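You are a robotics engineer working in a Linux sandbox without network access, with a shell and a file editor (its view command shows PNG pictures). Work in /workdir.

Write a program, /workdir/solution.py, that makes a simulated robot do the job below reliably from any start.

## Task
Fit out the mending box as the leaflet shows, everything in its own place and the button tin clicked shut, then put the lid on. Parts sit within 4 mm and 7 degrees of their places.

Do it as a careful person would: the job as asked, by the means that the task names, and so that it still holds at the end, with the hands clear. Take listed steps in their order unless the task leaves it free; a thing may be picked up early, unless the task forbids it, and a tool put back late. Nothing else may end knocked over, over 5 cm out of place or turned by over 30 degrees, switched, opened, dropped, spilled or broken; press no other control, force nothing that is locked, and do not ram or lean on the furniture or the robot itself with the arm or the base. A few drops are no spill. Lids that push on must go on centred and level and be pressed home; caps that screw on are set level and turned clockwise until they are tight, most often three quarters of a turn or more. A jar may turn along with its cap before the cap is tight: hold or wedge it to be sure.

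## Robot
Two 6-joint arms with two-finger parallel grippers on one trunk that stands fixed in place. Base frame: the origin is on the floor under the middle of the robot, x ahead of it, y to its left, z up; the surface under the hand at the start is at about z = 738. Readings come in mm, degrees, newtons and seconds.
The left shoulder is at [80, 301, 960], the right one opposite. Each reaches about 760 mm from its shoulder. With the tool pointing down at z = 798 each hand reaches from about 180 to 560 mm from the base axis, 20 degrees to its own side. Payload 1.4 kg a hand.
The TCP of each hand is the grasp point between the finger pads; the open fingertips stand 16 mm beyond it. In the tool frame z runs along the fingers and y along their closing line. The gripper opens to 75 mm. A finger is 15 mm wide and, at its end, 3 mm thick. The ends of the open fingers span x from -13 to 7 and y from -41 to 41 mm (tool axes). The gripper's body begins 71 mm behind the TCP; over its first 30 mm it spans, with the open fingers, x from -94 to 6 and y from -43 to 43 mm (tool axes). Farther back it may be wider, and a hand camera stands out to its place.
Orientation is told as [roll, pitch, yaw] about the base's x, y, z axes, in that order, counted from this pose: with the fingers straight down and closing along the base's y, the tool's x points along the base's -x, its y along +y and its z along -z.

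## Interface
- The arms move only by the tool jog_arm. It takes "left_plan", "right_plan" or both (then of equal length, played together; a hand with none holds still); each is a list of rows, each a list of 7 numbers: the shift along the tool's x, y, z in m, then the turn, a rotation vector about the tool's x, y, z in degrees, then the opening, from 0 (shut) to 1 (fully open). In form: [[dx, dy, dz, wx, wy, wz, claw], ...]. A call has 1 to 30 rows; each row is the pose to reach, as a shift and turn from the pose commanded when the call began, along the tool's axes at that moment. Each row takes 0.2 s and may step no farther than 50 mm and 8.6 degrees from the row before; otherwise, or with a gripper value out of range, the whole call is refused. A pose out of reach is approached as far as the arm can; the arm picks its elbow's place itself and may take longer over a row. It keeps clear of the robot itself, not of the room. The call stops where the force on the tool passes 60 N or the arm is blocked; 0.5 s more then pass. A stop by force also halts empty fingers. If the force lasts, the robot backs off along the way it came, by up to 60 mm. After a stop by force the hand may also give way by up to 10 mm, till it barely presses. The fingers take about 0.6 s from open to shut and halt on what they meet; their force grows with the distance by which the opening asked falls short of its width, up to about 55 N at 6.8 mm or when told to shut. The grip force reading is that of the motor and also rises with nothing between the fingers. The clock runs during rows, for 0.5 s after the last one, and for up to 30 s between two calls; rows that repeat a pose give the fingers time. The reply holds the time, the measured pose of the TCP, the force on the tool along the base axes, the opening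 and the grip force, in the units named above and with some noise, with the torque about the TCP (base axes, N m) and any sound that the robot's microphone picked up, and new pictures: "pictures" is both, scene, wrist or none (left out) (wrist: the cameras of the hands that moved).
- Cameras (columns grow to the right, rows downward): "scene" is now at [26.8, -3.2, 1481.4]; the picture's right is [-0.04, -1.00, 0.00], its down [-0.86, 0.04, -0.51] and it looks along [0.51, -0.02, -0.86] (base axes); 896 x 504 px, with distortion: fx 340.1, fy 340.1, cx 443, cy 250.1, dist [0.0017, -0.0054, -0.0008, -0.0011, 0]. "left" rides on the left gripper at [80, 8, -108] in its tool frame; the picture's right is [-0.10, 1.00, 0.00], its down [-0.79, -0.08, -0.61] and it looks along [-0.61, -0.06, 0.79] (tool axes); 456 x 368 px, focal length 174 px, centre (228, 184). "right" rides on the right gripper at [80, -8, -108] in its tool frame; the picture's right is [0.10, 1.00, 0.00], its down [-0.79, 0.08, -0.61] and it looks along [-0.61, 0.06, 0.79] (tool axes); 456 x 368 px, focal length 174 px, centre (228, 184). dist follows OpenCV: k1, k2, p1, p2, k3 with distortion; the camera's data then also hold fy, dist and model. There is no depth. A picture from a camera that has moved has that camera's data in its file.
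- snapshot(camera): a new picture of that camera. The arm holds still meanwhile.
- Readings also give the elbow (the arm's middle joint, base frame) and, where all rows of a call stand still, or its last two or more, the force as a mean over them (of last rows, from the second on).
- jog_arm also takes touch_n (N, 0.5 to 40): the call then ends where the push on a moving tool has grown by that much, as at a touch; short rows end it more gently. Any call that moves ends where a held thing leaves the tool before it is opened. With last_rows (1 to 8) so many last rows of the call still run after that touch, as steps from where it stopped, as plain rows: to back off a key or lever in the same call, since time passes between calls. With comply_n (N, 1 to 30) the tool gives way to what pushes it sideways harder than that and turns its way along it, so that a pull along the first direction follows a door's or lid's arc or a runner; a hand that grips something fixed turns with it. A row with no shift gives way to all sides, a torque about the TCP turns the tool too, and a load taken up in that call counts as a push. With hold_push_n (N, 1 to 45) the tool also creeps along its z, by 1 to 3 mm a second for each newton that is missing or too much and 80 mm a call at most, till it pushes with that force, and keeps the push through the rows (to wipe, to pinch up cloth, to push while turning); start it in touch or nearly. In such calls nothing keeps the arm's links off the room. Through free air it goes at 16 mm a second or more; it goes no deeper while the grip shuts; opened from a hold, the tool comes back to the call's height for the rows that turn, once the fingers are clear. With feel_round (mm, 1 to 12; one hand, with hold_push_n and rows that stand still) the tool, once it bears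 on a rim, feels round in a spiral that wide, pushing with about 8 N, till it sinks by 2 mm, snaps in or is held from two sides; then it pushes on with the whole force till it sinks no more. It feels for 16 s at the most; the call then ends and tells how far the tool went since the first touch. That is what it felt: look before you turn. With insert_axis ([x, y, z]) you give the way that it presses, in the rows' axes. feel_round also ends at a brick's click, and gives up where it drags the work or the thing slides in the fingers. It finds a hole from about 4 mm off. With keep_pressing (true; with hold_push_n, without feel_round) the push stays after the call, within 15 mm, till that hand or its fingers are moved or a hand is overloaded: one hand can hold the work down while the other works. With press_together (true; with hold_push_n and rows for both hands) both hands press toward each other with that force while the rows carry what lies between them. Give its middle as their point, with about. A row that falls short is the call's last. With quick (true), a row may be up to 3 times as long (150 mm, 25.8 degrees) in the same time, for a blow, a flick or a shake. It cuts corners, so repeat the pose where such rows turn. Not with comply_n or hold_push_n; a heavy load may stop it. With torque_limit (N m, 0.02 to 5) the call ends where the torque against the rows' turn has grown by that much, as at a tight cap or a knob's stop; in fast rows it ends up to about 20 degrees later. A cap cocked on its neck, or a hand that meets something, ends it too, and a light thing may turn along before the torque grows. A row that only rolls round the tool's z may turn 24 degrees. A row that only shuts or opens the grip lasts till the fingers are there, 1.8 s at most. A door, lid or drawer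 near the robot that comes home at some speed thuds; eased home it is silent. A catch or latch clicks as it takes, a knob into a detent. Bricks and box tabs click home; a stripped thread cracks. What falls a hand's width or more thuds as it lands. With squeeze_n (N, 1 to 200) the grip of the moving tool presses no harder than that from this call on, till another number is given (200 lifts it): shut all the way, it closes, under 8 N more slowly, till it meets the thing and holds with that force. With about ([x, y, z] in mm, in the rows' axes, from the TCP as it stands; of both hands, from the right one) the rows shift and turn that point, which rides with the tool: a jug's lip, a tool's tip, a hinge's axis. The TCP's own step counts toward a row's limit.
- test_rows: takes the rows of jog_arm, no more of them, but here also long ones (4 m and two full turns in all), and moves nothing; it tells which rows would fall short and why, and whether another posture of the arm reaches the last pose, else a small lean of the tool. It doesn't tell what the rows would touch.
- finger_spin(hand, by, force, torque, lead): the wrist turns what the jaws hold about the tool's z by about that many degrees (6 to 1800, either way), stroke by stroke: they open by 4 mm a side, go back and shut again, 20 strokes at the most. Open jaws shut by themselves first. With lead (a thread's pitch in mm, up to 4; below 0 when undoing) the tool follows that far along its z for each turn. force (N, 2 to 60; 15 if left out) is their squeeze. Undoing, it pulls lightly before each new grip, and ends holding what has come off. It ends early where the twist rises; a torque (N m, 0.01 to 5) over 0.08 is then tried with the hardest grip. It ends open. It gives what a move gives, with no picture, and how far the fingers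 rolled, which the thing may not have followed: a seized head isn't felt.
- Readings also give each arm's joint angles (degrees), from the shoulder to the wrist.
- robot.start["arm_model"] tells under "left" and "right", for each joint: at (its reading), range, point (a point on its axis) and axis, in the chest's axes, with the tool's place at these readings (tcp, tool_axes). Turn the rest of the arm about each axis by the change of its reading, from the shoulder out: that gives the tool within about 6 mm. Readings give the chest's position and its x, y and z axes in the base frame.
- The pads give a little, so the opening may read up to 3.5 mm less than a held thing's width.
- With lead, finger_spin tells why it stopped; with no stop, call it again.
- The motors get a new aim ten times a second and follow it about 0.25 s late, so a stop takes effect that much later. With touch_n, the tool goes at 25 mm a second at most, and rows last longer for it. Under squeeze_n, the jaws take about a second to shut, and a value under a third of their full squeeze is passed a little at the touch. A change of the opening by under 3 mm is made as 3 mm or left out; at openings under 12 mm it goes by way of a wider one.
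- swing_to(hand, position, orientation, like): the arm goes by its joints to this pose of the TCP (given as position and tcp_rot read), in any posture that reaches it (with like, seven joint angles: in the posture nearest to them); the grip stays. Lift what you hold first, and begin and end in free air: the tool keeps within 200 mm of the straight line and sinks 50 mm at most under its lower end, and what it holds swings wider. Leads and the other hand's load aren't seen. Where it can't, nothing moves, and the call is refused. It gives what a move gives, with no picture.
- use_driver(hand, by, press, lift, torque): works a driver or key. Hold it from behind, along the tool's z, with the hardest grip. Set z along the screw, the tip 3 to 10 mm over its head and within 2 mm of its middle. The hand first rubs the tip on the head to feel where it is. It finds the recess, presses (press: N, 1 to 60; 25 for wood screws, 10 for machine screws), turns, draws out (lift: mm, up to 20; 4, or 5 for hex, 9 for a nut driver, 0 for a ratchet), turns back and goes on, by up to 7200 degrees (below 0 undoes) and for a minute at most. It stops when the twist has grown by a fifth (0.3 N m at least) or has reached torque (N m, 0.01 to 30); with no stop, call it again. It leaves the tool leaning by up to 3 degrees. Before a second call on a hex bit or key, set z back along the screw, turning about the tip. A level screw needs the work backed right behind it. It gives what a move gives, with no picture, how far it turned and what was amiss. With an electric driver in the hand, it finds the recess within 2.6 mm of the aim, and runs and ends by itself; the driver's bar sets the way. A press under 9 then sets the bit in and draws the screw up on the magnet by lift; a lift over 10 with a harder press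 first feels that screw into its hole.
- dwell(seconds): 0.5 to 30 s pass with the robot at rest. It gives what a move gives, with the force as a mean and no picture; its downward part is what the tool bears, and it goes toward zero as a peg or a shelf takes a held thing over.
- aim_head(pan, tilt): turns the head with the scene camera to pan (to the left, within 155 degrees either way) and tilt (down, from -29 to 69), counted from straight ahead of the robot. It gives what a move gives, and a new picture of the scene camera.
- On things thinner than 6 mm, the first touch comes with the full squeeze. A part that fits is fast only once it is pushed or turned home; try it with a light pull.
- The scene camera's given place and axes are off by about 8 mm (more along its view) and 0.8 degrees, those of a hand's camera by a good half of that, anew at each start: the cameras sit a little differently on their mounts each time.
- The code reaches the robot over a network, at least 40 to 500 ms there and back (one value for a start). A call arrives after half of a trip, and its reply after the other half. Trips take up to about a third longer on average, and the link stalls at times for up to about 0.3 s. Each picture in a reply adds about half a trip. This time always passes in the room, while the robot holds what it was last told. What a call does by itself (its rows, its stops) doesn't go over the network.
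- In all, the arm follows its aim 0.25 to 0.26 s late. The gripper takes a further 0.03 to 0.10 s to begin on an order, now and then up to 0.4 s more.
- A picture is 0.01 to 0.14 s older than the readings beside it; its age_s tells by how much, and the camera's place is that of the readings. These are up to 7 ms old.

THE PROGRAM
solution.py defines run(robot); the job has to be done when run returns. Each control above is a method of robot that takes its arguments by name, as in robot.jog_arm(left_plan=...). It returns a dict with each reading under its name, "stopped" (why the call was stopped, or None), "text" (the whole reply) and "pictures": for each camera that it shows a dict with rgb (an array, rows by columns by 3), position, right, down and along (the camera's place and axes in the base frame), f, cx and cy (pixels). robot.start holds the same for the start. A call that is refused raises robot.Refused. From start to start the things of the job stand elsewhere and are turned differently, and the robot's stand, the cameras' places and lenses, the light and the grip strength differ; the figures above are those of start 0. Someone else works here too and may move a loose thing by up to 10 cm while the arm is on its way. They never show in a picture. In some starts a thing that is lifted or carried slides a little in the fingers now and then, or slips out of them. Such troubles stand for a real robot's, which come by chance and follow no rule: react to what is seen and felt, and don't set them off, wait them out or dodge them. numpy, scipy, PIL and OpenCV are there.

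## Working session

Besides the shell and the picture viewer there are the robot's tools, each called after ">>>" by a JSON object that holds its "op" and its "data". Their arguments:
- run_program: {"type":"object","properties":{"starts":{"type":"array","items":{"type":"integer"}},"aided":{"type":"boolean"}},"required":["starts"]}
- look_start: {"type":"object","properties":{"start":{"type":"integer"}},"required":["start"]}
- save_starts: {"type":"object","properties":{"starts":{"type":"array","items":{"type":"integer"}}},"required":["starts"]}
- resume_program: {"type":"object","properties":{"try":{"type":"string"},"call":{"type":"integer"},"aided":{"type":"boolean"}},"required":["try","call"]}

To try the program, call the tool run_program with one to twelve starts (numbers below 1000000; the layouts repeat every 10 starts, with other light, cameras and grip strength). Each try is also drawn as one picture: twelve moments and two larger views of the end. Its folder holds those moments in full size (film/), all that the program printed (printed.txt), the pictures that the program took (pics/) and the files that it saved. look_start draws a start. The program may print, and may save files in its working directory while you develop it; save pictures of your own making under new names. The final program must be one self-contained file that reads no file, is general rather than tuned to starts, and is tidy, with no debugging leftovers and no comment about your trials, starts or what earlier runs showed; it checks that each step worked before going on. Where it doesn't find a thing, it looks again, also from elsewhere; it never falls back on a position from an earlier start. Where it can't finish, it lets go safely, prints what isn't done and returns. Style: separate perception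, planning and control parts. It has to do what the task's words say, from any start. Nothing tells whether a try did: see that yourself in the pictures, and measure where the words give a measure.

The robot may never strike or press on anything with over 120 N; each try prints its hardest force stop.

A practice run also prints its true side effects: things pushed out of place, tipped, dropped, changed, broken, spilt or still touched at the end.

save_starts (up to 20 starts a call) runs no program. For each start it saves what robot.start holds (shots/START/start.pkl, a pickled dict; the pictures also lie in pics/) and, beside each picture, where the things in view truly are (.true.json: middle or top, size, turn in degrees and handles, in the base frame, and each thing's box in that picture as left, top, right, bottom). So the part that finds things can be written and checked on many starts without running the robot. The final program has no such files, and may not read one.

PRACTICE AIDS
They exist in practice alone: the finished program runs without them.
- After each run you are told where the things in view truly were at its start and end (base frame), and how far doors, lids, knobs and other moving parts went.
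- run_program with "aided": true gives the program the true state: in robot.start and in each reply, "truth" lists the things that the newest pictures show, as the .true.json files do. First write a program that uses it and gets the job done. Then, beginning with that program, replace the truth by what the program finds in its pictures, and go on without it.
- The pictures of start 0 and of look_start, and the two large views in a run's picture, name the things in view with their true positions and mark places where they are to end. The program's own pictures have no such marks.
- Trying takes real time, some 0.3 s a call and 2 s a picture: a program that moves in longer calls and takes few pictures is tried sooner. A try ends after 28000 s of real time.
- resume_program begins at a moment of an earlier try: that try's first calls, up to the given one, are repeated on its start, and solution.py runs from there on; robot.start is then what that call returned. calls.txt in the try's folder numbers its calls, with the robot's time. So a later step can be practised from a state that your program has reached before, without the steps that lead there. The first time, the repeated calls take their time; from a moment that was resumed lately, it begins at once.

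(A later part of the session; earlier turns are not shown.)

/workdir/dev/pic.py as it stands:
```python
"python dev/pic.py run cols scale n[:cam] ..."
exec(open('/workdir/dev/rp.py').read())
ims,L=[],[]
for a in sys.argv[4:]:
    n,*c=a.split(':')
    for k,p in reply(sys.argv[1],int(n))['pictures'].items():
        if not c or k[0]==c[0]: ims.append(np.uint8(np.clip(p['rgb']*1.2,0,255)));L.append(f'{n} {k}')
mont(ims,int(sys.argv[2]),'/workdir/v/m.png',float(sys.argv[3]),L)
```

```bash
cd /workdir && cat src/f_planning.py
```

```text
# ======================================================================================
# Planning
# ======================================================================================

CEILING = 88.0
APART = 42.0
REGRIP = 5.0
PLAY = 11.0

# How far beyond the TCP a pinch may lie, and what counts against that.
DEPTHS = ((3, 0.0), (8, 0.2), (12, 1.2), (18, 5.0))
STRETCHED, STRETCHED_DEPTHS = 680, ((8, 0.2), (12, 1.2), (15, 2.5), (18, 5.0), (20, 8.0), (22, 14.0))


def other(side):
    return SIDES[side == "left"]


def nearer_side(thing):
    return min(SIDES, key=lambda side: length(thing.centre - SHOULDERS[side]))


def to_shoulder(thing):
    """The level way from a thing to the nearer shoulder."""
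    return (SHOULDERS[nearer_side(thing)] - thing.centre) * (1, 1, 0)


def arm_bodies(side, tool):
    return [hand_body(FULL_OPENING).at(tool)] + limb_bodies(side, tool)


def drawn_in(side, azimuth, roll=0.0):
    """The pose of a hand that is held high and near its shoulder."""
    return joint_frames(side, (azimuth, 3, 102, 68, 0, roll))[-1]


def off_platform(tool, points):
    """The tool's pose, shifted ahead as far as keeps some points of it off the edge of the robot's own platform."""
    (_, _, low), (front, side, high) = PLATFORM.bounds[0]
    xs, ys, zs = carry(tool, points).T
    nearness = np.minimum(np.interp(zs, (low - 30, low - 10, high + 15, high + 45), (0, 1, 1, 0)), (side + 45 - np.abs(ys)).clip(0) / 30)
    return moved(tool, (((front + 20 - xs).clip(0) * nearness).max(), 0, 0))


class Grips:
    """Ways to hold a part: poses of the tool in the part's frame, with the width held and what counts against each."""

    def __init__(self, grips):
        self.grips = list(grips)
        self.poses, self.widths, self.flaws = map(np.array, zip(*self.grips))

    @classmethod
    def of(cls, part, pinches, step=7.5, depths=DEPTHS):
        grips, body = [], part.at(np.eye(4))
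        for rank, (point, closing, width) in enumerate(pinches):
            endwise = part.turns == ROUND and closing[2] > 0
            for y in (closing, -closing)[:1 + (endwise or part.turns != ROUND)]:
                pinch = pose(point)
                pinch[:3, :3] = np.c_[np.cross(y, np.roll(y, 1)), y, np.roll(y, 1)]
                for angle, (depth, flaw) in itertools.product([0] if endwise else np.arange(0, 360, step), depths):
                    grip = pinch @ pose(turn=(0, angle, 0)) @ pose(-UP * depth)
                    pads = carry(grip, [(x, width / 2 - 1.5, np.clip(12, depth - 6, depth)) for x in (0, 4.5)])
                    if body.distance(pads, 5).min() < 0.7 and body.distance(carry(grip, hand_points(round(width) + 8)), 5).min() > 2:
                        hidden = max(52 - angle_between(carry(grip, CAMERA.middle) - point, UP), 0) * part.swivels
                        grips.append((grip, width, flaw + 0.5 * rank ** 2 + hidden / 10))
        return cls(grips)


class Station:
    """A pose in which a part is taken up or put down; onward is the cost of getting it from there to its seat."""

    def __init__(self, T, mouth=0.0, onward=np.inf):
        self.T, self.mouth, self.onward, self.costs = T, mouth, onward, None


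class Planner:
    """Chooses grips, places, viewpoints and paths. Its costs are about 1 for each slight risk."""

    def __init__(self, world):
        self.world, self.grips, self.random = world, {}, np.random.default_rng(0)

    # ---- grips

    def grips_for(self, part):
        if part.name not in self.grips:
            self.grips[part.name] = Grips.of(part, part.pinches)
        return self.grips[part.name]

    def stretch_for(self, part):
        """Adds the best of a much finer choice of grips for a part that an arm barely reaches."""
        point, closing, width = part.pinches[0]
        fine = Grips.of(part, [(point + rise * UP, closing, width) for rise in (0, 6, 10)], 1.0, STRETCHED_DEPTHS)
        costs = self.rate(part, Station(part.T), nearer_side(part), fine)[0] + fine.flaws
        self.grips[part.name] = Grips(self.grips_for(part).grips + [fine.grips[k] for k in np.argsort(costs)[:12]])

    def rate(self, part, station, side, grips, without=None):
        """For each grip, the cost and the pose of the best way to have the hand at a station."""
        tools = (station.T @ part.symmetries)[None] @ grips.poses[:, None]
        tilt, slant = np.degrees(np.arccos(-tools[..., 2, 2].clip(-1, 1))), np.degrees(np.abs(tools[..., 2, 1]))
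        some = np.nonzero((tilt < 80) & (slant < np.minimum(slant.min(1, keepdims=True) + 4, 35)))
        costs = np.full(tilt.shape, np.inf)
        above = tools[some] + np.outer([0, 0, station.mouth + 15, 0], [0, 0, 0, 1])
        room = np.minimum(*(self.world.calibration.room(side, poses) for poses in (tools[some], above)))
        costs[some] = np.where(room > 0.3, 5 / (room.clip(0) + 1) + (tilt[some] / 45) ** 2 + (slant[some] / 15) ** 2, np.inf)
        for width in np.unique(grips.widths):
            some = np.nonzero(np.isfinite(costs) & (grips.widths == width)[:, None])
            if len(some[0]):
                costs[some] += self.tightness(tools[some], round(width + PLAY / 2), (part, without))
        return costs.min(1), tools[np.arange(len(tools)), costs.argmin(1)]

    def tightness(self, tools, opening, ignored):
        """The cost of how near a hand in each of some poses, and on its way down there, comes to things."""
        world, hand = self.world, hand_points(opening)
        leeway = 1 + np.linalg.norm(hand - (0, 0, 10), axis=1) / 45
        points = carry_all(tools, hand)
        floor = np.minimum(clearance(points, world.trays, 15), points[..., 2] - world.table)
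        bodies = [body for body in world.fixed() + world.known() if body not in world.trays and body not in ignored]
        beside = clearance(points, bodies, 25)
        beside[:, ::3] = np.minimum(beside[:, ::3], clearance(points[:, ::3] + UP * 25, bodies, 25))
        beside = np.minimum(beside, clearance(points + UP * 65, [PLATFORM] + world.furniture, 25))
        floor, beside = (np.where(gaps < limit, gaps / leeway, 15).min(1) for gaps, limit in ((floor, 15), (beside, 25)))
        costs = 3 / (floor.clip(0) + 0.5) + 18 / (beside.clip(-1) + 1.6) + 25 * (-1 - beside).clip(0) - 1.2
        return np.where((floor > 0.3) & (beside > -2), costs, np.inf)

    def risk(self, part, tool, width):
        return self.tightness(tool[None], round(width + PLAY / 2), (part,))[0]

    def opening_for(self, part, tool, width):
        """The opening that leaves the fingers the most room between a part and its neighbours."""
        plays = np.array([1.8, 1.4, 1, 0.75, 0.5, 0.35]) * PLAY
        openings = np.minimum(width + plays, FULL_OPENING).round()
        return openings[np.argmin([self.tightness(tool[None], opening, (part,))[0] + 30 / play for opening, play in zip(openings, plays)])]

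    def costs_at(self, part, station, without=None):
        """The cost of each grip at a station, for each hand."""
        if station.costs is None:
            station.costs, station.tools = map(np.array, zip(*(
                self.rate(part, station, side, self.grips_for(part), without) for side in SIDES)))
        return station.costs

    # ---- routes of parts

    def free_spots(self, part):
        """Places on the table and its trays that have the most room round them."""
        world = self.world
        things = [Body("", [solid], tray.T, tray.scale) for tray in world.trays for solid in tray.solids[1:]]
        room = room_within(grown(world.top, -25) & ~footprints([world.box, PLATFORM] + things + world.furniture + world.known(part)))
        merit = np.where((room > part.reach + 5) & (REACHES.min(0) < 600) & (REACHES.min(0) > 200),
                         np.minimum(room, 70) - 0.2 * REACHES.max(0).clip(520, 750), -np.inf)
        spots = []
        while len(spots) < 7 and np.isfinite(merit.max()):
            spot = MAP[np.unravel_index(merit.argmax(), merit.shape)]
            merit[np.linalg.norm(MAP - spot, axis=-1) < 110] = -np.inf
            spots.append(spot + UP * world.ground(spot))
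        return spots

    def resting_places(self, part):
        """Poses in which a part can be put down; a large one only has room where it came from."""
        if part.reach > LARGE:
            return [part.origin] * (part.origin is not None)
        return [part.standing(way, spot) for spot in self.free_spots(part) for way in part.ways_to_rest(45)]

    def stopovers(self, part, seat):
        """Stations at which a part can be put down and taken anew on the way to its seat."""
        world, flaws = self.world, self.grips_for(part).flaws
        stations = [Station(world.seat(twin), twin.mouth) for twin in world.parts
                    if part.notch and twin.notch and twin is not part and not twin.seated]
        if part.paint != "ply":
            stations = [Station(T) for T in self.resting_places(part)]
        for _ in range(3):
            onward = np.min([self.costs_at(part, station) + station.onward for station in stations + [seat]], 0)
            for station in stations:
                station.onward = (station.costs + flaws + onward).min() + REGRIP
        return stations

    def dumps(self, part):
        """Stations at which to be rid of a held part: at rest if that can be, or else as it is held."""
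        anyhow = [part.standing(spin(turn) @ part.T, spot) for spot in self.free_spots(part) for turn in range(0, 360, 45)]
        return [Station(T, 0.0, 0.0) for T in self.resting_places(part)] + [Station(T, 0.0, 50.0) for T in anyhow]

    def seat_station(self, part):
        return Station(self.world.seat(part), part.mouth, 0.0)

    def pick(self, part, aside=False):
        """How to take a part up to get it to its seat, or else aside: the cost, hand, tool pose, width and stations ahead."""
        start, seat, grips = Station(part.T), self.seat_station(part), self.grips_for(part)
        taking, stations = self.costs_at(part, start) + grips.flaws, [seat][aside:]
        if not np.isfinite(taking).any():
            return np.inf, None, None, None, []
        totals = taking + self.costs_at(part, seat)
        if aside or totals.min() > taking.min() + (seat.costs + grips.flaws).min() + REGRIP:
            stations += [station for station in self.stopovers(part, seat) if part.gap(station.T, part.T)[0] > 20 + 100 * aside]
            totals = taking + np.min([station.costs + station.onward for station in stations] + [taking + np.inf], 0)
        chance = self.random.random(totals.shape) * part.failures
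        hand, grip = np.unravel_index((totals + chance).argmin(), totals.shape)
        return totals[hand, grip], SIDES[hand], start.tools[hand, grip], grips.widths[grip], stations

    def put(self, part, side, grip, width, stations):
        """Where to put a part as it is now held: the cost, the station and the tool's pose there."""
        choice = np.inf, None, None
        for station in sorted(stations, key=lambda station: station.onward):
            if station.onward < choice[0]:
                (cost,), (tool,) = self.rate(part, station, side, Grips([(grip, width, 0)]))
                choice = min(choice, (cost + station.onward, station, tool), key=lambda option: option[0])
        return choice

    def difficulty(self, part, without=None):
        """The least cost of taking a part up at all."""
        return (self.costs_at(part, Station(part.T), without) + self.grips_for(part).flaws).min()

    def hindrance(self, part):
        """A loose part that had better be moved before this one is taken, if there is one."""
        cost, culprit = min(self.difficulty(part), 60), None
        for neighbour in self.world.neighbours(part) if cost > 3 * REGRIP else ():
            if not neighbour.seated and length(neighbour.centre - part.centre) < part.reach + neighbour.reach + 110:
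                detour = self.difficulty(part, neighbour) + 2 * REGRIP
                if detour < cost and detour + self.difficulty(neighbour) < cost:
                    cost, culprit = detour + self.difficulty(neighbour), neighbour
        return culprit

    def press(self, part):
        """The hand, and its pose, to bear on the middle of a lid with shut fingers."""
        top = pose(UP * part.corners[:, 2].max() * part.scale)
        fingers = Grips((top @ spin(turn) @ pose(turn=(0, 180 + tilt, 0)) @ pose((-1, 0, -15)), 0, 0)
                        for tilt in range(-50, 51, 5) for turn in range(0, 360 // part.turns, 15))
        options = [(*self.rate(part, Station(self.world.seat(part)), side, fingers), side) for side in SIDES]
        costs, tools, side = min(options, key=lambda option: option[0].min())
        return side, tools[costs.argmin()] if np.isfinite(costs.min()) else None

    # ---- viewpoints

    def viewpoint(self, side, tools, body, eyes=(), margin=18.0, busy=()):
        """A pose from which a hand's camera sees a body well, and differently from some eyes, with its cost.

        tools are the present poses of both hands; if the other one cannot make way, busy are the poses that it will take.
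        """
        world, mount, count = self.world, self.world.calibration.mounts[side], 900
        low, high = np.transpose([(-25, 25), (115, 190), (-40, 40), (-105, 105), (-0.4, 0.4), (-0.7, -0.2), (140, 260)])
        draws = self.random.uniform(low, high, (count, 7))
        turns = Rotation.from_euler("ZYX", draws[:, :3] + (heading(body.centre - SHOULDERS[side]), 0, 0), degrees=True)
        distance = draws[:, 6] + margin + 90 * (np.arange(count) % 5 == 0)
        poses = np.tile(np.eye(4), (count, 1, 1))
        poses[:, :3, :3] = (turns * Rotation.from_euler("z", draws[:, 3:4], degrees=True)).as_matrix()
        aims = carry(mount, unit(np.c_[draws[:, 4:6], np.ones(count)]) * distance[:, None])
        poses[:, :3, 3] = body.centre - np.einsum("nij,nj->ni", poses[:, :3, :3], aims)
        points, lenses = carry_all(poses, hand_points(FULL_OPENING)), carry_all(poses, mount[None, :3, 3])[:, 0]
        arm = [limb for tool in busy for limb in arm_bodies(other(side), tool)]
        feasible = ((world.calibration.room(side, poses) > 4) & (points[..., 2].min(1) > world.table + CEILING + margin - 18)
                    & (clearance(points, world.fixed() + world.known(), margin).min(1) >= margin)
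                    & (clearance(points, arm, APART + 25).min(1) >= APART + 25))
        rays = unit(lenses - body.centre)
        joints = joints_for(side, poses)
        costs = distance / 60 + np.abs(joints - joints_for(side, tools[side])).max(1) / 120 + (-OUTWARD[side] * joints[:, 0] / 45).clip(0) ** 3
        costs += sum(2.5 * np.abs(rays @ unit(eye - body.centre)) ** 3 for eye in eyes) + 6 * np.maximum(0.6 - rays[:, 2], 0)
        hiding = [thing for thing in world.fixed() + world.known() if thing.name != body.name] + arm
        sizes = np.ptp(body.corners, axis=0)
        faces = np.abs(rays @ body.T[:3, :3]) @ (sizes.min() / sizes)
        marks = body.samples()
        if busy:
            marks = np.vstack([marks + 6 * unit(marks - body.centre), body.outward(np.vstack([8 * ring(9), 8 * ring(9) + 12 * UP]))])
        options = [(costs[k] - 1.5 * min(faces[k], 1) + 5 * (1 - unhidden(marks, lenses[k], hiding, 5).mean()), poses[k])
                   for k in np.argsort(np.where(feasible, costs - 1.5 * faces, np.inf))[:min(feasible.sum(), 45)]
                   if self.limb_room(side, poses[k], arm) > 20]
        options.sort(key=lambda option: option[0])
        return next((option for option in options[:8] if not busy or self.path(
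            side, tools, option[1], hand_points(FULL_OPENING))[1] > 18), (np.inf, None))

    # ---- paths

    def limb_room(self, side, tool, arm):
        """How far the forearm and wrist stay from the other arm and the furniture."""
        joints = np.array([frame[:3, 3] for frame in joint_frames(side, joints_for(side, tool))])
        points = np.vstack([np.linspace(joints[2], joints[3], 7), joints[4]])
        return min(clearance(points, arm, 150).min() - APART, clearance(points, self.world.furniture, 100).min()) - 42

    def path(self, side, tools, goal, points):
        """Poses that take a hand over the things to its goal, and the room that they leave.

        points lie on the hand and on what it holds, in the tool's frame.
        """
        world, arm = self.world, arm_bodies(other(side), tools[other(side)])
        ends = [joints_for(side, T) for T in (tools[side], goal)]
        near = [drawn_in(side, joints[0], joints[5]) for joints in ends]

        def aloft(T, ceiling):
            return off_platform(raised(T, max(world.table + ceiling - carry(T, points)[:, 2].min(), 0)), points)

        def room(poses):
            hand = carry_all(np.array(poses), points)
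            beside = clearance(hand, world.furniture + [PLATFORM], 25).min(1)
            allowance = np.max([25 - beside[k] - 0.15 * np.abs(hand - hand[k]).max((1, 2)) for k in (0, -1)], 0)
            return min((beside + allowance.clip(0)).min(), clearance(hand, arm, APART + 25).min() - APART,
                       *(self.limb_room(side, T, arm) for T in poses[::-2]))

        options = []
        for ceiling, detour in ((CEILING, []), (1.7 * CEILING, []), (CEILING, near[:1]), (CEILING, near[1:]), (CEILING, near)):
            stops = [joints_for(side, T) for T in (aloft(tools[side], ceiling), *detour, aloft(goal, ceiling))]
            poses = [tools[side], aloft(tools[side], ceiling)]
            for a, b in zip(stops, stops[1:]):
                poses += [aloft(joint_frames(side, q)[-1], ceiling) for q in np.linspace(a, b, 2 + int(np.abs(a - b).max() / 4))[1:-1]]
            poses += [aloft(goal, ceiling), goal]
            options.append((poses, room(poses)))
            if options[-1][1] > 18:
                break
        return max(options, key=lambda option: option[1])
```

```bash
cd /workdir && ls runs/028_start16 | head -20; grep -n -B2 -A28 Traceback runs/028_start16/log.txt | grep -v '\^\^\|~~' | cut -c1-170 | head -40; cat dev/lg.sh; cat dev/hooks.py
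```

```text
calls.txt
ck44.pkl
ck84.pkl
film
film.png
log.txt
ov
pics
printed.txt
rec.pkl
solution.py
166-  87   262s     notch_side 0.76 [0.0s]
167-  87   262s     review short divider 2 True [ 464.7 -237.4  773.2] tilt 0 cert 0.32 terr [ 7.7 -0.4 -0.8] [2.9s]
168:Traceback (most recent call last):
169-  File "solution.py", line 2607, in run
170-    try: _run(Rec(robot))
172-  File "solution.py", line 2499, in run
173-    job.fit_out()
175-  File "solution.py", line 2483, in fit_out
176-    self.attempt(part)
178-  File "solution.py", line 2560, in g
179-    try: r=f(s,*a,**k)
181-  File "solution.py", line 2455, in attempt
182-    self.advance(part)
184-  File "solution.py", line 2560, in g
185-    try: r=f(s,*a,**k)
187-  File "solution.py", line 2411, in advance
188-    views = self.find(part)
189-  File "solution.py", line 2560, in g
190-    try: r=f(s,*a,**k)
192-  File "solution.py", line 2229, in find
193-    guess, views = part.centre, self.examine(part)
195-  File "solution.py", line 2204, in examine
196-    if neighbour.T is not None and not neighbour.seated and length(neighbour.centre - part.centre) < part.reach + neighbour.reach + 45:
#!/bin/bash
# lg.sh run from to [j] : compact log
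awk -v a=${2:-0} -v b=${3:-99999} '($1+0>=a && $1+0<=b)' /workdir/runs/$1*/log.txt | grep -vE "${4:+^$}${4:- \. (jog|aim)|viewpoint|> (advance|find|hover|take|bring|insert|check|recover)|register .* surprise [12]?[0-9]\.}" | sed -E 's/ +/ /g; s/\[ /\[/g; s/ \]/\]/g; s/\. / /g; s/\.\]/]/g; s/ \[[0-4]\.[0-9]s\]//; s/^ ?([0-9]+) [0-9]+s/\1/; s/ scale [0-9.]+//; s/(width [0-9]+)\.[0-9]+/\1/' | sed -E "s/own-only \[[^]]*\]//" | grep -vE "${X:-^$}" | cut -c1-${W:-200}
def _sh(p):
    L=D.truth.get(_tn(p.name));e=min(length(p.centre-t['centre']) for t in L) if L and p.T is not None else 0
    return ''.join(x[:3].capitalize() for x in p.name.replace('needle ','').split())+f':{p.certainty*100:.0f}'+f'!{e:.0f}'*(e>7)
_hook(World,'register',lambda s,r,v,*a,**k:f'{v.camera} agr {v.agreement:.2f} surprise {v.surprise:.1f} box {s.calibration["box"]} scale {s.box.scale:.3f}')
_hook(World,'review',lambda s,r,p,V:_ov('review',p,V,s) or f'{p.name} {r} {_st(p)}')
_hook(World,'search_for',lambda s,r,P,*a:' '.join(_sh(p) for p in P))
_hook(World,'notch_side',lambda s,r,p,V:f'{r:.2f}')
_hook(World,'survey',lambda s,r,V:str([(b.name,b.centre.round().tolist()) for b in s.fixed()+s.known()]))
_hook(World,'in_hand',lambda s,r,p,T,V:_ov('held',r or p,V,s) or (f'{p.name} agr {r.agreement:.2f} moved(tool) {(difference(r.T,p.T).reshape(2,3)@T[:3,:3]).ravel()} off seat {difference(p.likest(r.T,s.seat(p)),s.seat(p))} own-only {difference(s.fitted(p,p.T,V[-1:],HELD,T[:3,:3]).T,r.T) if len(V)>1 else 0} {_st(r).split("terr")[-1]}' if r else 'NONE'))
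_hook(World,'check_seat',lambda s,r,p,V:_ov('seat',p,V,s) or f'{p.name} {r} '+('None' if p.T is None else f'off {difference(p.likest(p.T,s.seat(p)),s.seat(p))} {_st(p)}'))
_hook(World,'seen_through',lambda s,r,b,V:f'{r:.2f} agr {b.agreement:.2f}')
_hook(Planner,'pick',lambda s,r,p,*a:f'{p.name} cost {r[0]:.1f} {r[1]} {_tl(r[2])} width {r[3]} stations {len(r[4])}')
_hook(Planner,'put',lambda s,r,p,*a:f'cost {r[0]:.1f} {_tl(r[2])} '+(f'onward {r[1].onward:.1f} tilt {angle_between(r[1].T[:3,2],UP):.0f}' if r[1] else ''))
_hook(Planner,'hindrance',lambda s,r,p:r and r.name)
_hook(Planner,'viewpoint',lambda s,r,side,*a:f'{side} cost {r[0]:.1f} {_tl(r[1])}')
_hook(Planner,'path',lambda s,r,side,*a:r[1]<=18 and f'{side} room {r[1]:.0f}')
_hook(Arms,'lower',lambda s,r,*a:f'{r:.1f}')
for _n in('hover','take','bring','insert','dip','set_down','press_home','check','find','recover','advance','inspect'): _hook(Job,_n,before=lambda s,*a,_n=_n:LOG('>',_n))
_hook(Job,'attempt',before=_ck)
```

```bash
cd /workdir && W=170 dev/lg.sh 028_start16 40 90 | grep -v "path\|register" | tail -32; echo; W=170 dev/lg.sh 028_start17 84 90 | grep -v "path\|register" | head -12
```

```text
44 survey [('box', [454.0, 5.0, 774.0]), ('platform', [-74.0, 0.0, 1045.0]), ('notions tray', [488.0, 288.0, 765.0]), ('tray', [397.0, -327.0, 753.0]), ('leaflet', [754.0
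44 search_for LonDiv:46 ShoDiv1:46 ShoDiv2:44 WhiRee:32 YelRee:44 RedRee:43!9 GreRee:30 BluRee:33 BlaRee:27!8 GreCas:36 PurCas:33!7 GolThi:36 SilThi:0 ButTin:31 PinCus:40
44 search_for SilThi:0
44 ATTEMPT long divider 0 real 398 cpu 75
46 review long divider True [408.9 -256.8 773.2] tilt 0 cert 0.31 terr [4.9 -2.8 -0.8]
46 review short divider 1 True [462 -238.4 772.9] tilt 0 cert 0.48 terr [5 -1.4 -1.1]
46 review short divider 2 True [372.8 -189.6 773] tilt 0 cert 0.45 terr [3.8 -1.6 -1]
46 review box lid True [383.5 -377.5 784] tilt 0 cert 0.33 terr [4.5 -6.5 -1]
46 search_for SilThi:0
46 pick long divider cost 2.4 right [408 -257 790] tilt 7 width 3 stations 1
48 review long divider True [409.6 -254.7 773] tilt 0 cert 0.31 terr [5.6 -0.7 -1]
56 lower -0.8
57 review long divider True [408.7 -254.1 773] tilt 0 cert 0.31 terr [4.7 -0.1 -1]
58 lower -0.7
60 put cost 1.2 [450 -14 793] tilt 7 onward 0.0 tilt 0
65 in_hand long divider agr 0.60 moved(tool) [0 -0.6 -0.8 -0 0.1 -0.3] off seat [-0.7 1.8 78.5 0.5 0.1 0.7]  [5.8 0.4 -0.6]
67 in_hand long divider agr 0.77 moved(tool) [0.4 0.1 -0.6 -0 0 -0.1] off seat [-1 -0.4 48.6 -0.1 0.1 0.3]  [5.5 0.4 -0.4]
67 > dip
73 in_hand long divider agr 0.74 moved(tool) [-1.1 0 0.1 -0 -0 -0] off seat [1 -0.2 29.1 0 -0.3 -0.1]  [6.4 0.6 0]
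81 lower 3.2
84 seen_through 0.04 agr 0.94
84 check_seat long divider True off [-0.2 0.1 -0.5 0.5 -0.1 0.1] [451.1 -14.5 776.5] tilt 1 cert 0.31 terr [5.1 0.5 -0.5]
84 ATTEMPT short divider 1 0 real 503 cpu 81
87 review short divider 1 True [463.6 -238 773.8] tilt 0 cert 0.18 terr [6.6 -1 -0.2]
87 notch_side 0.76
87 review short divider 2 True [464.7 -237.4 773.2] tilt 0 cert 0.32 terr [7.7 -0.4 -0.8]
87 END ['short divider 1', 'short divider 2', 'white reel', 'yellow reel', 'red reel', 'green reel', 'blue reel', 'black reel', 'green needle case', 'purple needle case',

85 seen_through 0.00 agr 0.83
85 check_seat long divider True off [0.6 0.4 -0.1 -0.2 -0.8 0.1] [540.4 57.8 771.9] tilt 1 cert 0.26 terr [3.4 1.8 -2.1]
85 ATTEMPT short divider 1 0 real 489 cpu 82
87 review short divider 1 True [462.3 -187.3 768.5] tilt 0 cert 0.09 terr [3.3 -0.3 -1.5]
87 notch_side -0.69
87 review short divider 2 True [463.1 -187 768.2] tilt 0 cert 0.36 terr [4.1 -0 -1.8]
87 END ['short divider 1', 'short divider 2', 'white reel', 'yellow reel', 'red reel', 'green reel', 'blue reel', 'black reel', 'green needle case', 'purple needle case',
```

```bash
cd /workdir && cat src/b_models.py | sed -n 1,301p
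```

```text
# ======================================================================================
# Models of the robot and of the things, the things at nominal size
# ======================================================================================

PAINT = {
    "table": (109, 124, 106), "tray": (70, 74, 78), "lining": (160, 146, 120), "walnut": (130, 84, 48),
    "beech": (195, 155, 100), "ply": (215, 188, 138), "oak": (130, 94, 58), "hole": (34, 22, 12), "hand": (55, 54, 52),
    "white": (200, 195, 185), "yellow": (205, 165, 35), "red": (160, 38, 34), "green": (42, 106, 48), "blue": (44, 76, 155),
    "black": (38, 38, 36), "purple": (104, 58, 135), "cap": (240, 236, 224), "gold": (185, 145, 55), "silver": (210, 208, 205),
    "grey": (125, 123, 120), "crimson": (168, 50, 52), "orange": (222, 98, 44), "pink": (222, 132, 165), "tin": (50, 105, 145),
    "buttons": (135, 125, 100), "paper": (215, 210, 203), "basket": (185, 180, 160), "dull gold": (92, 52, 16),
    "dull silver": (90, 88, 86),
}
METALS, MOTLEY = ("gold", "silver"), ("buttons",)

# The six joints that move, each counted about its own axis.
SHOULDERS = {"left": np.array([60.0, 300.0, 960.0]), "right": np.array([60.0, -300.0, 960.0])}
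OUTWARD = {"left": 1, "right": -1}
JOINT_OFFSETS = ((0, 0, 0), (20, 0, 0), (0, 0, 264), (-60, 0, 245), (0, 0, 73.9), (0, 0, 0))
JOINT_AXES = np.eye(3)[[2, 1, 1, 1, 0, 2]]
JOINT_LIMITS = np.array([[-120, -80, 19, -86, -84, -116], [120, 116, 168, 86, 84, 116]])
WRIST_TO_TCP = np.array([44.0, 0.0, 166.4])
FULL_OPENING = 75.0


def joint_frames(side, joints):
    """The frame of each joint and, last, that of the tool."""
    frames = [pose(SHOULDERS[side])]
    for offset, axis, angle in zip(JOINT_OFFSETS, JOINT_AXES, joints):
        frames.append(frames[-1] @ pose(offset, axis * angle))
    return frames[1:] + [frames[-1] @ pose(WRIST_TO_TCP)]


def joints_for(side, tools):
    """Joint angles for a tool pose or an array of them; out of reach the elbow comes out straight."""
    x, z = tools[..., :3, 0], tools[..., :3, 2]
    wrist = tools[..., :3, 3] - tools[..., :3, :3] @ WRIST_TO_TCP - SHOULDERS[side]
    out = unit(wrist * [1, 1, 0])
    pitch = np.arctan2((z * out).sum(-1), z[..., 2]) % (2 * np.pi)
    far, high = (wrist * out).sum(-1) - 20 - 73.9 * np.sin(pitch), wrist[..., 2] - 73.9 * np.cos(pitch)
    upper, fore = 264.0, np.hypot(60, 245)
    bend = np.arccos(np.clip((far ** 2 + high ** 2 - upper ** 2 - fore ** 2) / (2 * upper * fore), -1, 1))
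    shoulder = np.arctan2(far, high) - np.arctan2(fore * np.sin(bend), upper + fore * np.cos(bend))
    elbow = bend + np.arctan2(60, 245)
    level = out * np.cos(pitch)[..., None] - UP * np.sin(pitch)[..., None]
    return np.degrees(np.stack([np.arctan2(out[..., 1], out[..., 0]), shoulder, elbow, pitch - shoulder - elbow,
                                np.arcsin(np.clip((z * np.cross(out, UP)).sum(-1), -1, 1)),
                                np.arctan2((np.cross(level, x) * z).sum(-1), (level * x).sum(-1))], -1))


def reachable(side, tool):
    """The tool pose itself, or else a near one that the joints allow."""
    joints = joints_for(side, tool)
    allowed = np.clip(joints, *JOINT_LIMITS)
    return tool if (joints == allowed).all() else joint_frames(side, allowed)[-1]


# Sections through a finger, from its tip: z, the x of its back and its thickness. Its front is straight.
FINGER = ((15, -4.3, 2.3), (3, -15.5, 4.1), (-14, -25.8, 7.5), (-42, -49.7, 19.4), (-54, -92, 24.3), (-65, -92, 25.2))
FINGER_FRONT = 6.5


def finger_solids(opening):
    return [Hull([(x, sign * (opening / 2 + y), z) for z, back, thick in pair for x in (back, FINGER_FRONT)
                  for y in (0, thick)], "hand") for sign in (-1, 1) for pair in zip(FINGER, FINGER[1:])]


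def palm_solids(opening):
    half = max(opening / 2 + 26, 44)
    return [block((-94, 6), (-half, half), (-74, -62), "hand"), block((-94, 0), (-44, 44), (-100, -74), "hand"),
            Round((-170, -100), 30, "hand", at=(-44, 0))]


@functools.lru_cache(maxsize=None)
def hand_body(opening):
    return Body("hand", finger_solids(opening) + palm_solids(opening))


CAMERA = block((75, 99), (-20, 20), (-130, -106), "hand")


@functools.lru_cache(maxsize=None)
def hand_points(opening):
    """Points all over a hand and its camera, the closest together at the fingertips."""
    heights, backs, thicknesses = np.transpose(FINGER[::-1])
    points = []
    for z, count in ((15, 3), (9, 4), (3, 4), (-5, 5), (-14, 5), (-23, 5), (-32, 5), (-42, 5), (-54, 7)):
        xs = np.linspace(np.interp(z, heights, backs), FINGER_FRONT, count)
        section = [(x, np.interp(z, heights, thicknesses)) for x in xs] + [(x, 0) for x in xs[[0, -1]] if z < 0]
        points += [(x, sign * (opening / 2 + y), z) for x, y in section for sign in (-1, 1)]
    plate, palm, wrist = palm_solids(opening)
    points += itertools.product(np.linspace(-94, 6, 5), np.linspace(-1, 1, 5) * plate.corners[:, 1].max(), [-62])
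    return np.vstack([points, palm.corners, wrist.corners[::7], CAMERA.corners])


LIMBS = [Body("limb", [Round((-30, size + 30), radius, "hand")]) for size, radius in ((264, 45), (252, 42), (74, 38))]
LIMBS.append(Body("limb", [CAMERA, block((0, 75), (-15, 15), (-135, -95), "hand")]))


def limb_bodies(side, tool):
    """The upper arm, forearm, wrist and camera for a pose of the tool."""
    frames = joint_frames(side, joints_for(side, tool))
    return [limb.at(T) for limb, T in zip(LIMBS, (frames[1], frames[2] @ pose(turn=(0, -13.8, 0)), frames[3], tool))]


# The box's frame: x to the right as the leaflet draws it, y to the back, z up from the table.
FLOOR, SHOULDER, LIP = 10.0, 45.7, 52.4
SPINDLES = dict(zip(("white", "yellow", "red", "green", "blue", "black"), ((x, 53) for x in (-111, -69, -21, 21, 69, 111))))
SOCKETS = {"green": (-20, -3), "purple": (20, -3)}
PEGS = {"gold": (-110, -3), "silver": (-70, -3)}
TIN_RING, CUSHION_RING, MUSHROOM_SOCKET, TAPE_FRAME = (0, -52), (-90, -52), (90, -11), (90, -58)
LONG_SLOT, SHORT_SLOTS = 20, (-45, 45)
TRAY_FLOOR, LEAFLET_WIDTH = 6.0, 430.0
ROUND = 48


def frame_solids(inner, outer, zs, paint, at=(0, 0)):
    """Four walls round a rectangle, given by its inner and outer half sizes."""
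    x, y = at
    return [wall for s in (-1, 1) for wall in (
        block((x + s * inner[0], x + s * outer[0]), (y - outer[1], y + outer[1]), zs, paint),
        block((x - outer[0], x + outer[0]), (y + s * inner[1], y + s * outer[1]), zs, paint))]


def box_solids():
    solids = [block((-135, 135), (-85, 85), (0, FLOOR), "lining")]
    solids += frame_solids((135, 85), (145, 95), (0, SHOULDER), "walnut")
    solids += frame_solids((135, 85), (137.8, 87.6), (SHOULDER, LIP), "walnut")
    solids += frame_solids((26.3, 10.6), (30.3, 14.6), (FLOOR, 21.5), "beech", TAPE_FRAME)
    for end, rib in itertools.product((-1, 1), (np.array([3.9, 6.2]), np.array([-3.9, -6.2]))):
        solids.append(block((end * 135, end * 129.3), LONG_SLOT + rib, (FLOOR, 51.6), "walnut"))
        solids += [block(x + rib, (end * 85, end * 79.3), (FLOOR, 51.6), "walnut") for x in SHORT_SLOTS]
    for colour, at in SPINDLES.items():
        solids += [Round((FLOOR, FLOOR + 0.3), 10.6, colour, at=at), Round((FLOOR, 42.8), 3, "beech", at=at)]
    for colour, at in zip(("gold", "grey"), PEGS.values()):
        solids += [Round((FLOOR, FLOOR + 0.3), 11.8, colour, at=at), Round((FLOOR, 56), 5.4, "beech", at=at)]
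    solids += [Round((FLOOR, 27), 11.8, colour, 8.9, at) for colour, at in SOCKETS.items()]
    return solids + [Round((FLOOR, 29.5), 12.9, "beech", 10.7, MUSHROOM_SOCKET),
                     Round((FLOOR, 18), 26.9, "beech", 23.4, TIN_RING), Round((FLOOR, 18), 29.2, "beech", 25.8, CUSHION_RING)]


def lid_solids():
    return (frame_solids((128.8, 78), (145, 95), (37, 40.2), "walnut") + frame_solids((140, 90), (145, 95), (0, 37), "walnut")
            + [block((-128.8, 128.8), (-10.4, 10.4), (37, 40.2), "walnut"), block((-35, 35), (-6.7, 6.7), (40.2, 64), "beech")])


def divider_solids(half, notches, notched, whole):
    """A divider that is notched between two heights and whole between two others."""
    ends = np.reshape([-half, *(x + side for x in notches for side in (-3, 3)), half], (-1, 2))
    return [block((-half, half), (-2.1, 2.1), whole, "ply")] + [block(xs, (-2.1, 2.1), notched, "ply") for xs in ends]


def tray_solids(half):
    inner = np.subtract(half, 3)
    return [block(*np.outer(inner, (-1, 1)), (0, TRAY_FLOOR), "tray")] + frame_solids(inner, half, (0, 12.5), "tray")


def notions_tray_solids():
    stands = [Round((TRAY_FLOOR, 17.4), radius, "oak", radius - 2.4, (-36.6, y)) for y, radius in ((97.5, 12.2), (30, 13.2), (-37.4, 12.2))]
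    return tray_solids((159, 139)) + stands + [Round((TRAY_FLOOR, 34.5), 5.5, "beech", at=(-113, y)) for y in (30, -104.7)]


def basket_solids(outline):
    out = unit(outline - outline.mean(0))
    return [Hull(np.vstack([outline - 12 * out, outline + 6 * out + UP * 120]), "basket")]


def leaflet_solids():
    tent = [(x, y, z) for x, z in ((0, 0), (0.365, 0.63), (0.3, 0)) for y in (-0.5, 0.5)]
    return [Hull(np.multiply(tent, LEAFLET_WIDTH), "paper")]


def lathe(profile, paint):
    return [Round((low[0], high[0]), (low[1], high[1]), paint) for low, high in zip(profile, profile[1:])]


class Thing(Body):
    """A body that stands on the table.

    rests are the tilts about its x at which it stays put, the usual one first. It looks the same in
    so many turns about its z, and upside down if it is reversible.
    """

    def __init__(self, name, solids, scale=1.0, paint=None, rests=(0,), turns=1, reversible=False):
        super().__init__(name, solids, None, scale, paint)
        self.rests, self.turns, self.reversible = [pose(turn=(tilt, 0, 0)) for tilt in rests], turns, reversible
        self.flip = moved(np.eye(4), turn=(180, 0, 0), about=self.middle * scale)
        self.symmetries = np.array([way @ spin(360 * k / turns) for way in (np.eye(4), self.flip)[:1 + reversible] for k in range(turns)])
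        self.grain = float(np.clip(np.ptp(self.corners, axis=0).min() / 10, self.reach / 55, 10).clip(1.3))
        self.certainty = 0.0

    def standing(self, T, place):
        """The pose, turned like T, in which it stands on a place."""
        body = self.at(T)
        return moved(T, np.subtract(place, [*body.centre[:2], body.foot]))

    def likest(self, T, other):
        """Of the poses that look like T, the one turned most like another."""
        poses = T @ self.symmetries
        return poses[np.einsum("nij,ij->n", poses[:, :3, :3], other[:3, :3]).argmax()]

    def gap(self, T, other):
        """How far its middle is shifted, and how far it is turned, between two poses."""
        turn = difference(self.likest(T, other), other)[3:]
        turn = np.cross(turn, other[:3, 2]) if self.turns == ROUND else turn
        return length(self.at(T).centre - self.at(other).centre), length(turn)

    def ways_to_rest(self, step):
        """Its different resting orientations, at most so many degrees apart."""
        ways = []
        for rest, angle in itertools.product(self.rests, np.linspace(0, 360, 4 * int(np.ceil(90 / step)), endpoint=False)):
            T = spin(angle) @ rest
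            if not ways or np.einsum("nij,mij->nm", (T @ self.symmetries)[:, :3, :3], np.array(ways)[:, :3, :3]).max() < 1 + 2 * np.cos(np.radians(step / 2)):
                ways.append(T)
        return ways


class Part(Thing):
    """A thing that belongs in the box.

    seat is its pose in the box and mouth the height above that at which it enters its holder.
    Each pinch is a point to grip it at, the direction in which the fingers close and its width there.
    notch is the x of a notch that makes its ends differ. A lid is pushed on, and may have to click.
    What swivels can turn any way in the fingers.
    """

    def __init__(self, name, solids, scale, seat, mouth, pinches, squeeze=22, notch=None, lid=False, clicks=False, swivels=False, **looks):
        super().__init__(name, solids, scale, **looks)
        self.notch, self.lid, self.clicks, self.swivels = notch, lid, clicks, swivels
        self.last_seen, self.origin, self.examined, self.letdowns = None, None, [], []
        self.seat, self.mouth, self.squeeze = moved(seat, seat[:3, 3] * (scale - 1)), mouth * scale, squeeze
        self.pinches = [(np.multiply(point, scale), np.array(closing, float), width * scale) for point, closing, width in pinches]
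        self.seated, self.failures, self.trouble = False, 0, "its turn did not come"

    def forget(self):
        self.last_seen = self.last_seen if self.T is None else self.centre
        self.T, self.certainty, self.seated = None, 0.0, False


def round_part(name, solids, scale, place, mouth, heights, width, long=0, level=FLOOR, **more):
    """A part that is pinched across at some heights, or end to end if it is told how long it is."""
    pinches = [((0, 0, height), (0, 1, 0), width) for height in heights] + [((0, 0, long / 2), UP, long)] * (long > 0)
    return Part(name, solids, scale, pose((*place, level)), mouth, pinches, turns=ROUND, **more)


def divider(name, solids, scale, seat, offsets, **more):
    pinches = [((x, 0, 30), (0, 1, 0), 4) for x in offsets]
    return Part(name, solids, scale, seat, LIP - FLOOR, pinches, squeeze=55, **more)


def reel(colour, scale):
    solids = [Round((4.3, 47.7), 12.2, colour), Round((0, 4.3), 12.9, "beech", 4.4), Round((47.7, 52), 12.9, "beech", 4.4),
              Round((0.3, 51.7), 4.4, "hole")]
    return round_part(colour + " reel", solids, scale, SPINDLES[colour], 35, (43, 34, 26), 26, 52, rests=(0, 90), reversible=True, squeeze=40)


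def needle_case(colour, scale):
    solids = [Round((0, 45.6), 7.6, colour)] + lathe([(45.6, 8.2), (59.2, 8.2), (63, 6.3)], "cap")
    return round_part(colour + " needle case", solids, scale, SOCKETS[colour], 17, (50, 40, 30), 16, 63, rests=(0, 90))


def thimble(metal, scale):
    solids = [Round((0, 1.6), 9.8, metal, 7.45), Round((0.3, 1.6), 7.45, "dull " + metal)] + lathe([(1.6, 9.4), (20.1, 7.7), (22, 4.5)], metal)
    return round_part(metal + " thimble", solids, scale, PEGS[metal], 20, (10, 13), 18.5, 22, level=38.8, rests=(0, 94, 180), squeeze=16)


def tape_measure(scale):
    rim = carry(spin(7.5), ring(24))
    rim *= 25.5 / (np.abs(rim) ** 3.5).sum(1, keepdims=True) ** (1 / 3.5)
    solids = [Hull(np.vstack([rim - UP * 9.1, rim + UP * 9.1]), "pink"), Round((-9.3, 9.3), 11.1, "cap")]
    pinches = [((0, 11, 0), (0, 0, 1), 18), ((0, 4, 0), (1, 0, 0), 50), ((0, 0, 2), (1, 0, 0), 50)]
    return Part("tape measure", solids, scale, pose((*TAPE_FRAME, FLOOR + 25.2), (90, 0, 0)), 11.5, pinches,
                rests=(90, 0), turns=4, reversible=True, squeeze=18)


def leaflet_steps(scale):
    """The parts, step by step as the leaflet has them put in."""
    tin = [Round((0, 43.8), 22.5, "tin", 19.4), Round((1, 45.5), 19.4, "buttons")]
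    cushion = [Dome(17.3, 27.2, 26.25, 26.7, "crimson"), Round((0, 17.3), 25.2, "beech")]
    mushroom = [Dome(47.1, 47.1, 21.1, 16, "orange"), Round((42.6, 47.1), (20.6, 21.1), "orange"), Round((0, 42.6), 9.1, "beech")]
    return [
        [divider("long divider", divider_solids(134.3, SHORT_SLOTS, (21, 42), (0, 21)), scale,
                 pose((0, LONG_SLOT, FLOOR)), (0, 22, 70, 100), turns=2)],
        [divider(f"short divider {k + 1}", divider_solids(84.3, [LONG_SLOT], (0, 21), (21, 42)), scale,
                 pose((x, 0, FLOOR), (0, 0, 90)), (-8, -35, 46, -60, 62), notch=LONG_SLOT)
         for k, x in enumerate(SHORT_SLOTS)],
        [reel(colour, scale) for colour in SPINDLES],
        [needle_case(colour, scale) for colour in SOCKETS] + [thimble(metal, scale) for metal in PEGS],
        [round_part("button tin", tin, scale, TIN_RING, 8, (34, 38), 44.5, rests=(0, 90), squeeze=16),
         round_part("pin cushion", cushion, scale, CUSHION_RING, 8, (27, 30), 52, rests=(0, 90), squeeze=16)],
        [round_part("tin lid", lathe([(0, 26.15), (11.2, 26), (12.6, 23)], "silver"), scale, TIN_RING, 11, (6, 8), 52,
                    level=FLOOR + 37, squeeze=16, lid=True, clicks=True)],
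        [round_part("darning mushroom", mushroom, scale, MUSHROOM_SOCKET, 19.5, (47,), 42, rests=(0, 75), squeeze=40, swivels=True), tape_measure(scale)],
        [Part("box lid", lid_solids(), scale, pose((0, 0, SHOULDER)), LIP - SHOULDER,
              [((x, 0, 57), (0, 1, 0), 13.4) for x in (0, 12, 22)], squeeze=55, lid=True, turns=2)],
    ]


PLATFORM = Body("platform", [block((-300, 152), (-400, 400), (840, 894), "hand"), Round((894, 1250), 25, "hand")], np.eye(4))
```

```bash
cd /workdir && grep -n "ATTEMPT box lid" runs/028_start1[0135]/log.txt | cut -c1-100; W=190 X="path" dev/lg.sh 028_start10 855 920 | grep -v "seen_through\|check_seat" | head -60
```

```text
runs/028_start10/log.txt:1563: 833  1562s  ATTEMPT box lid 0 real 1828 cpu 218
runs/028_start10/log.txt:1740: 898  1708s  ATTEMPT box lid 1.0 real 2034 cpu 241
runs/028_start10/log.txt:1845: 919  1790s  ATTEMPT box lid 2.0 real 2102 cpu 257
runs/028_start11/log.txt:1509: 797  1529s  ATTEMPT box lid 0 real 1749 cpu 207
runs/028_start11/log.txt:1725: 873  1709s  ATTEMPT box lid 1.0 real 1963 cpu 236
runs/028_start11/log.txt:1820: 903  1827s  ATTEMPT box lid 2.0 real 2053 cpu 257
runs/028_start11/log.txt:1854: 917  1875s  ATTEMPT box lid 3.0 real 2094 cpu 268
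runs/028_start13/log.txt:1498: 783  1733s  ATTEMPT box lid 0 real 1898 cpu 213
runs/028_start15/log.txt:1585: 843  1516s  ATTEMPT box lid 0 real 1789 cpu 213
runs/028_start15/log.txt:1733: 889  1619s  ATTEMPT box lid 1.0 real 2045 cpu 228
runs/028_start15/log.txt:1889: 940  1732s  ATTEMPT box lid 2.0 real 2353 cpu 243
runs/028_start15/log.txt:2044: 990  1846s  ATTEMPT box lid 3.0 real 2638 cpu 259
runs/028_start15/log.txt:2224:1051  1984s  ATTEMPT box lid 4.0 real 2904 cpu 274
runs/028_start15/log.txt:2393:1105  2104s  ATTEMPT box lid 5.0 real 3167 cpu 288
855 review box lid True [461.4 -322.7 776.2] tilt 0 cert 0.31 terr [0.4 -0.7 1.2]
856 lower -0.7
858 put cost 1.6 [523 42 843] tilt 37 onward 0.0 tilt 0
863 register right agr 0.34 surprise inf box [522.8 46.6 739 -88.4]
863 register right agr 0.34 surprise inf box [522.8 46.6 739 -88.4]
863 register right agr 0.25 surprise inf box [522.8 46.6 739 -88.4]
863 register right agr 0.26 surprise inf box [522.8 46.6 739 -88.4]
863 in_hand box lid agr 0.64 moved(tool) [1.3 -0.5 -1.8 -0 -0.2 0.1] off seat [-14.4 -14.3 19 -2.5 4.5 -0.4]  [0.8 1.6 1.4]
865 register left agr 0.47 surprise 191.2 box [522.8 46.6 739 -88.4]
865 register right agr 0.22 surprise inf box [523.2 47.1 739 -88.9]
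865 register right agr 0.22 surprise inf box [523.2 47.1 739 -88.9]
865 register right agr 0.16 surprise inf box [523.2 47.1 739 -88.9]
865 register right agr 0.27 surprise inf box [523.2 47.1 739 -88.9]
865 in_hand box lid agr 0.63 moved(tool) [0.7 -0 -0.6 0 -0.1 0] off seat [-5.9 -7.6 10 -1 1.6 0.1]  [1.1 -1 1.4]
868 lower 9.3
870 > press_home
879 lower -1.3
884 lower -0.2
889 register left agr 0.25 surprise inf box [523.2 47.1 739 -88.9]
889 register left agr 0.25 surprise inf box [523.2 47.1 739 -88.9]
889 register left agr 0.26 surprise inf box [523.2 47.1 739 -88.9]
889 register left agr 0.26 surprise inf box [523.2 47.1 739 -88.9]
891 register left agr 0.12 surprise inf box [523.2 47.1 739 -88.9]
891 register left agr 0.12 surprise inf box [523.2 47.1 739 -88.9]
891 register left agr 0.31 surprise inf box [523.2 47.1 739 -88.9]
891 register left agr 0.31 surprise inf box [523.2 47.1 739 -88.9]
898 register scene agr 0.34 surprise inf box [523.2 47.1 739 -88.9]
898 register scene agr 0.34 surprise inf box [523.2 47.1 739 -88.9]
898 MISHAP check the box was not where it had been
898 ATTEMPT box lid 1.0 real 2034 cpu 241
898 > inspect
901 register left agr 0.13 surprise inf box [523.2 47.1 739 -88.9]
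901 register left agr 0.13 surprise inf box [523.2 47.1 739 -88.9]
907 register right agr 0.30 surprise inf box [529 52.2 739 -89.2]
907 register right agr 0.30 surprise inf box [529 52.2 739 -89.2]
907 register right agr 0.22 surprise inf box [529 52.2 739 -89.2]
907 register right agr 0.28 surprise inf box [529 52.2 739 -89.2]
909 register right agr 0.28 surprise inf box [529 52.2 739 -89.2]
909 register right agr 0.28 surprise inf box [529 52.2 739 -89.2]
909 register right agr 0.30 surprise inf box [529 52.2 739 -89.2]
909 register right agr 0.29 surprise inf box [529 52.2 739 -89.2]
911 register left agr 0.29 surprise inf box [529 52.2 739 -89.2]
911 register left agr 0.29 surprise inf box [529 52.2 739 -89.2]
911 register left agr 0.27 surprise inf box [529 52.2 739 -89.2]
911 register left agr 0.25 surprise inf box [529 52.2 739 -89.2]
919 register scene agr 0.27 surprise inf box [529 52.2 739 -89.2]
919 register scene agr 0.30 surprise inf box [529 52.2 739 -89.2]
919 MISHAP find the box was not where it had been
919 ATTEMPT box lid 2.0 real 2102 cpu 257
919 END ['box lid'] real 2102 cpu 257
```

```bash
cd /workdir && grep "register .* box" runs/028_start10/log.txt | awk '{print $1,$4,$6,$8,$10,$11,$12,$13,$14}' | awk 'NR%12==1' | cut -c1-80 | head -40; python dev/pic.py 028_start10 4 0.9 863:left 863:right 865:left 865:right 889:left 891:left 901:left 907:right
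```

```text
7 scene 0.91 0.6 [507.2 47.8 736.1 -89.6] scale
36 left 0.86 8.5 [509.8 51.5 738.9 -89.9] scale
84 left 0.80 2.5 [510.8 52. 739. -89.9] scale
131 right 0.73 6.5 [511.3 51.7 739. -90. ]
213 right 0.79 6.7 [511.1 51.6 739. -90.1] scale
260 left 0.79 4.4 [511.2 51.2 739. -90.1] scale
353 right 0.74 13.4 [512.1 50.2 739. -90.1] scale
492 right 0.71 1.0 [512.1 50.1 739. -89.8] scale
540 left 0.63 4.6 [514. 49.6 739. -90.2] scale
631 left 0.72 5.0 [513.9 49.7 739. -90.1] scale
678 left 0.75 6.4 [521.9 47. 739. -88.4] scale
740 left 0.78 7.0 [522.5 46.8 739. -88.4] scale
821 right 0.59 5.4 [522.7 46.6 739. -88.4] scale
863 right 0.25 inf [522.8 46.6 739. -88.4] scale
891 left 0.12 inf [523.2 47.1 739. -88.9] scale
907 right 0.28 inf [529. 52.2 739. -89.2] scaleTraceback (most recent call last):
  File "/workdir/dev/pic.py", line 8, in <module>
    mont(ims,int(sys.argv[2]),'/workdir/v/m.png',float(sys.argv[3]),L)
    ~~~~^^^^^^^^^^^^^^^^^^^^^^^^^^^^^^^^^^^^^^^^^^^^^^^^^^^^^^^^^^^^^^
  File "/workdir/dev/mont.py", line 8, in mont
    H=max(i.shape[0] for i in out);W=max(i.shape[1] for i in out)
ValueError: max() iterable argument is empty
```

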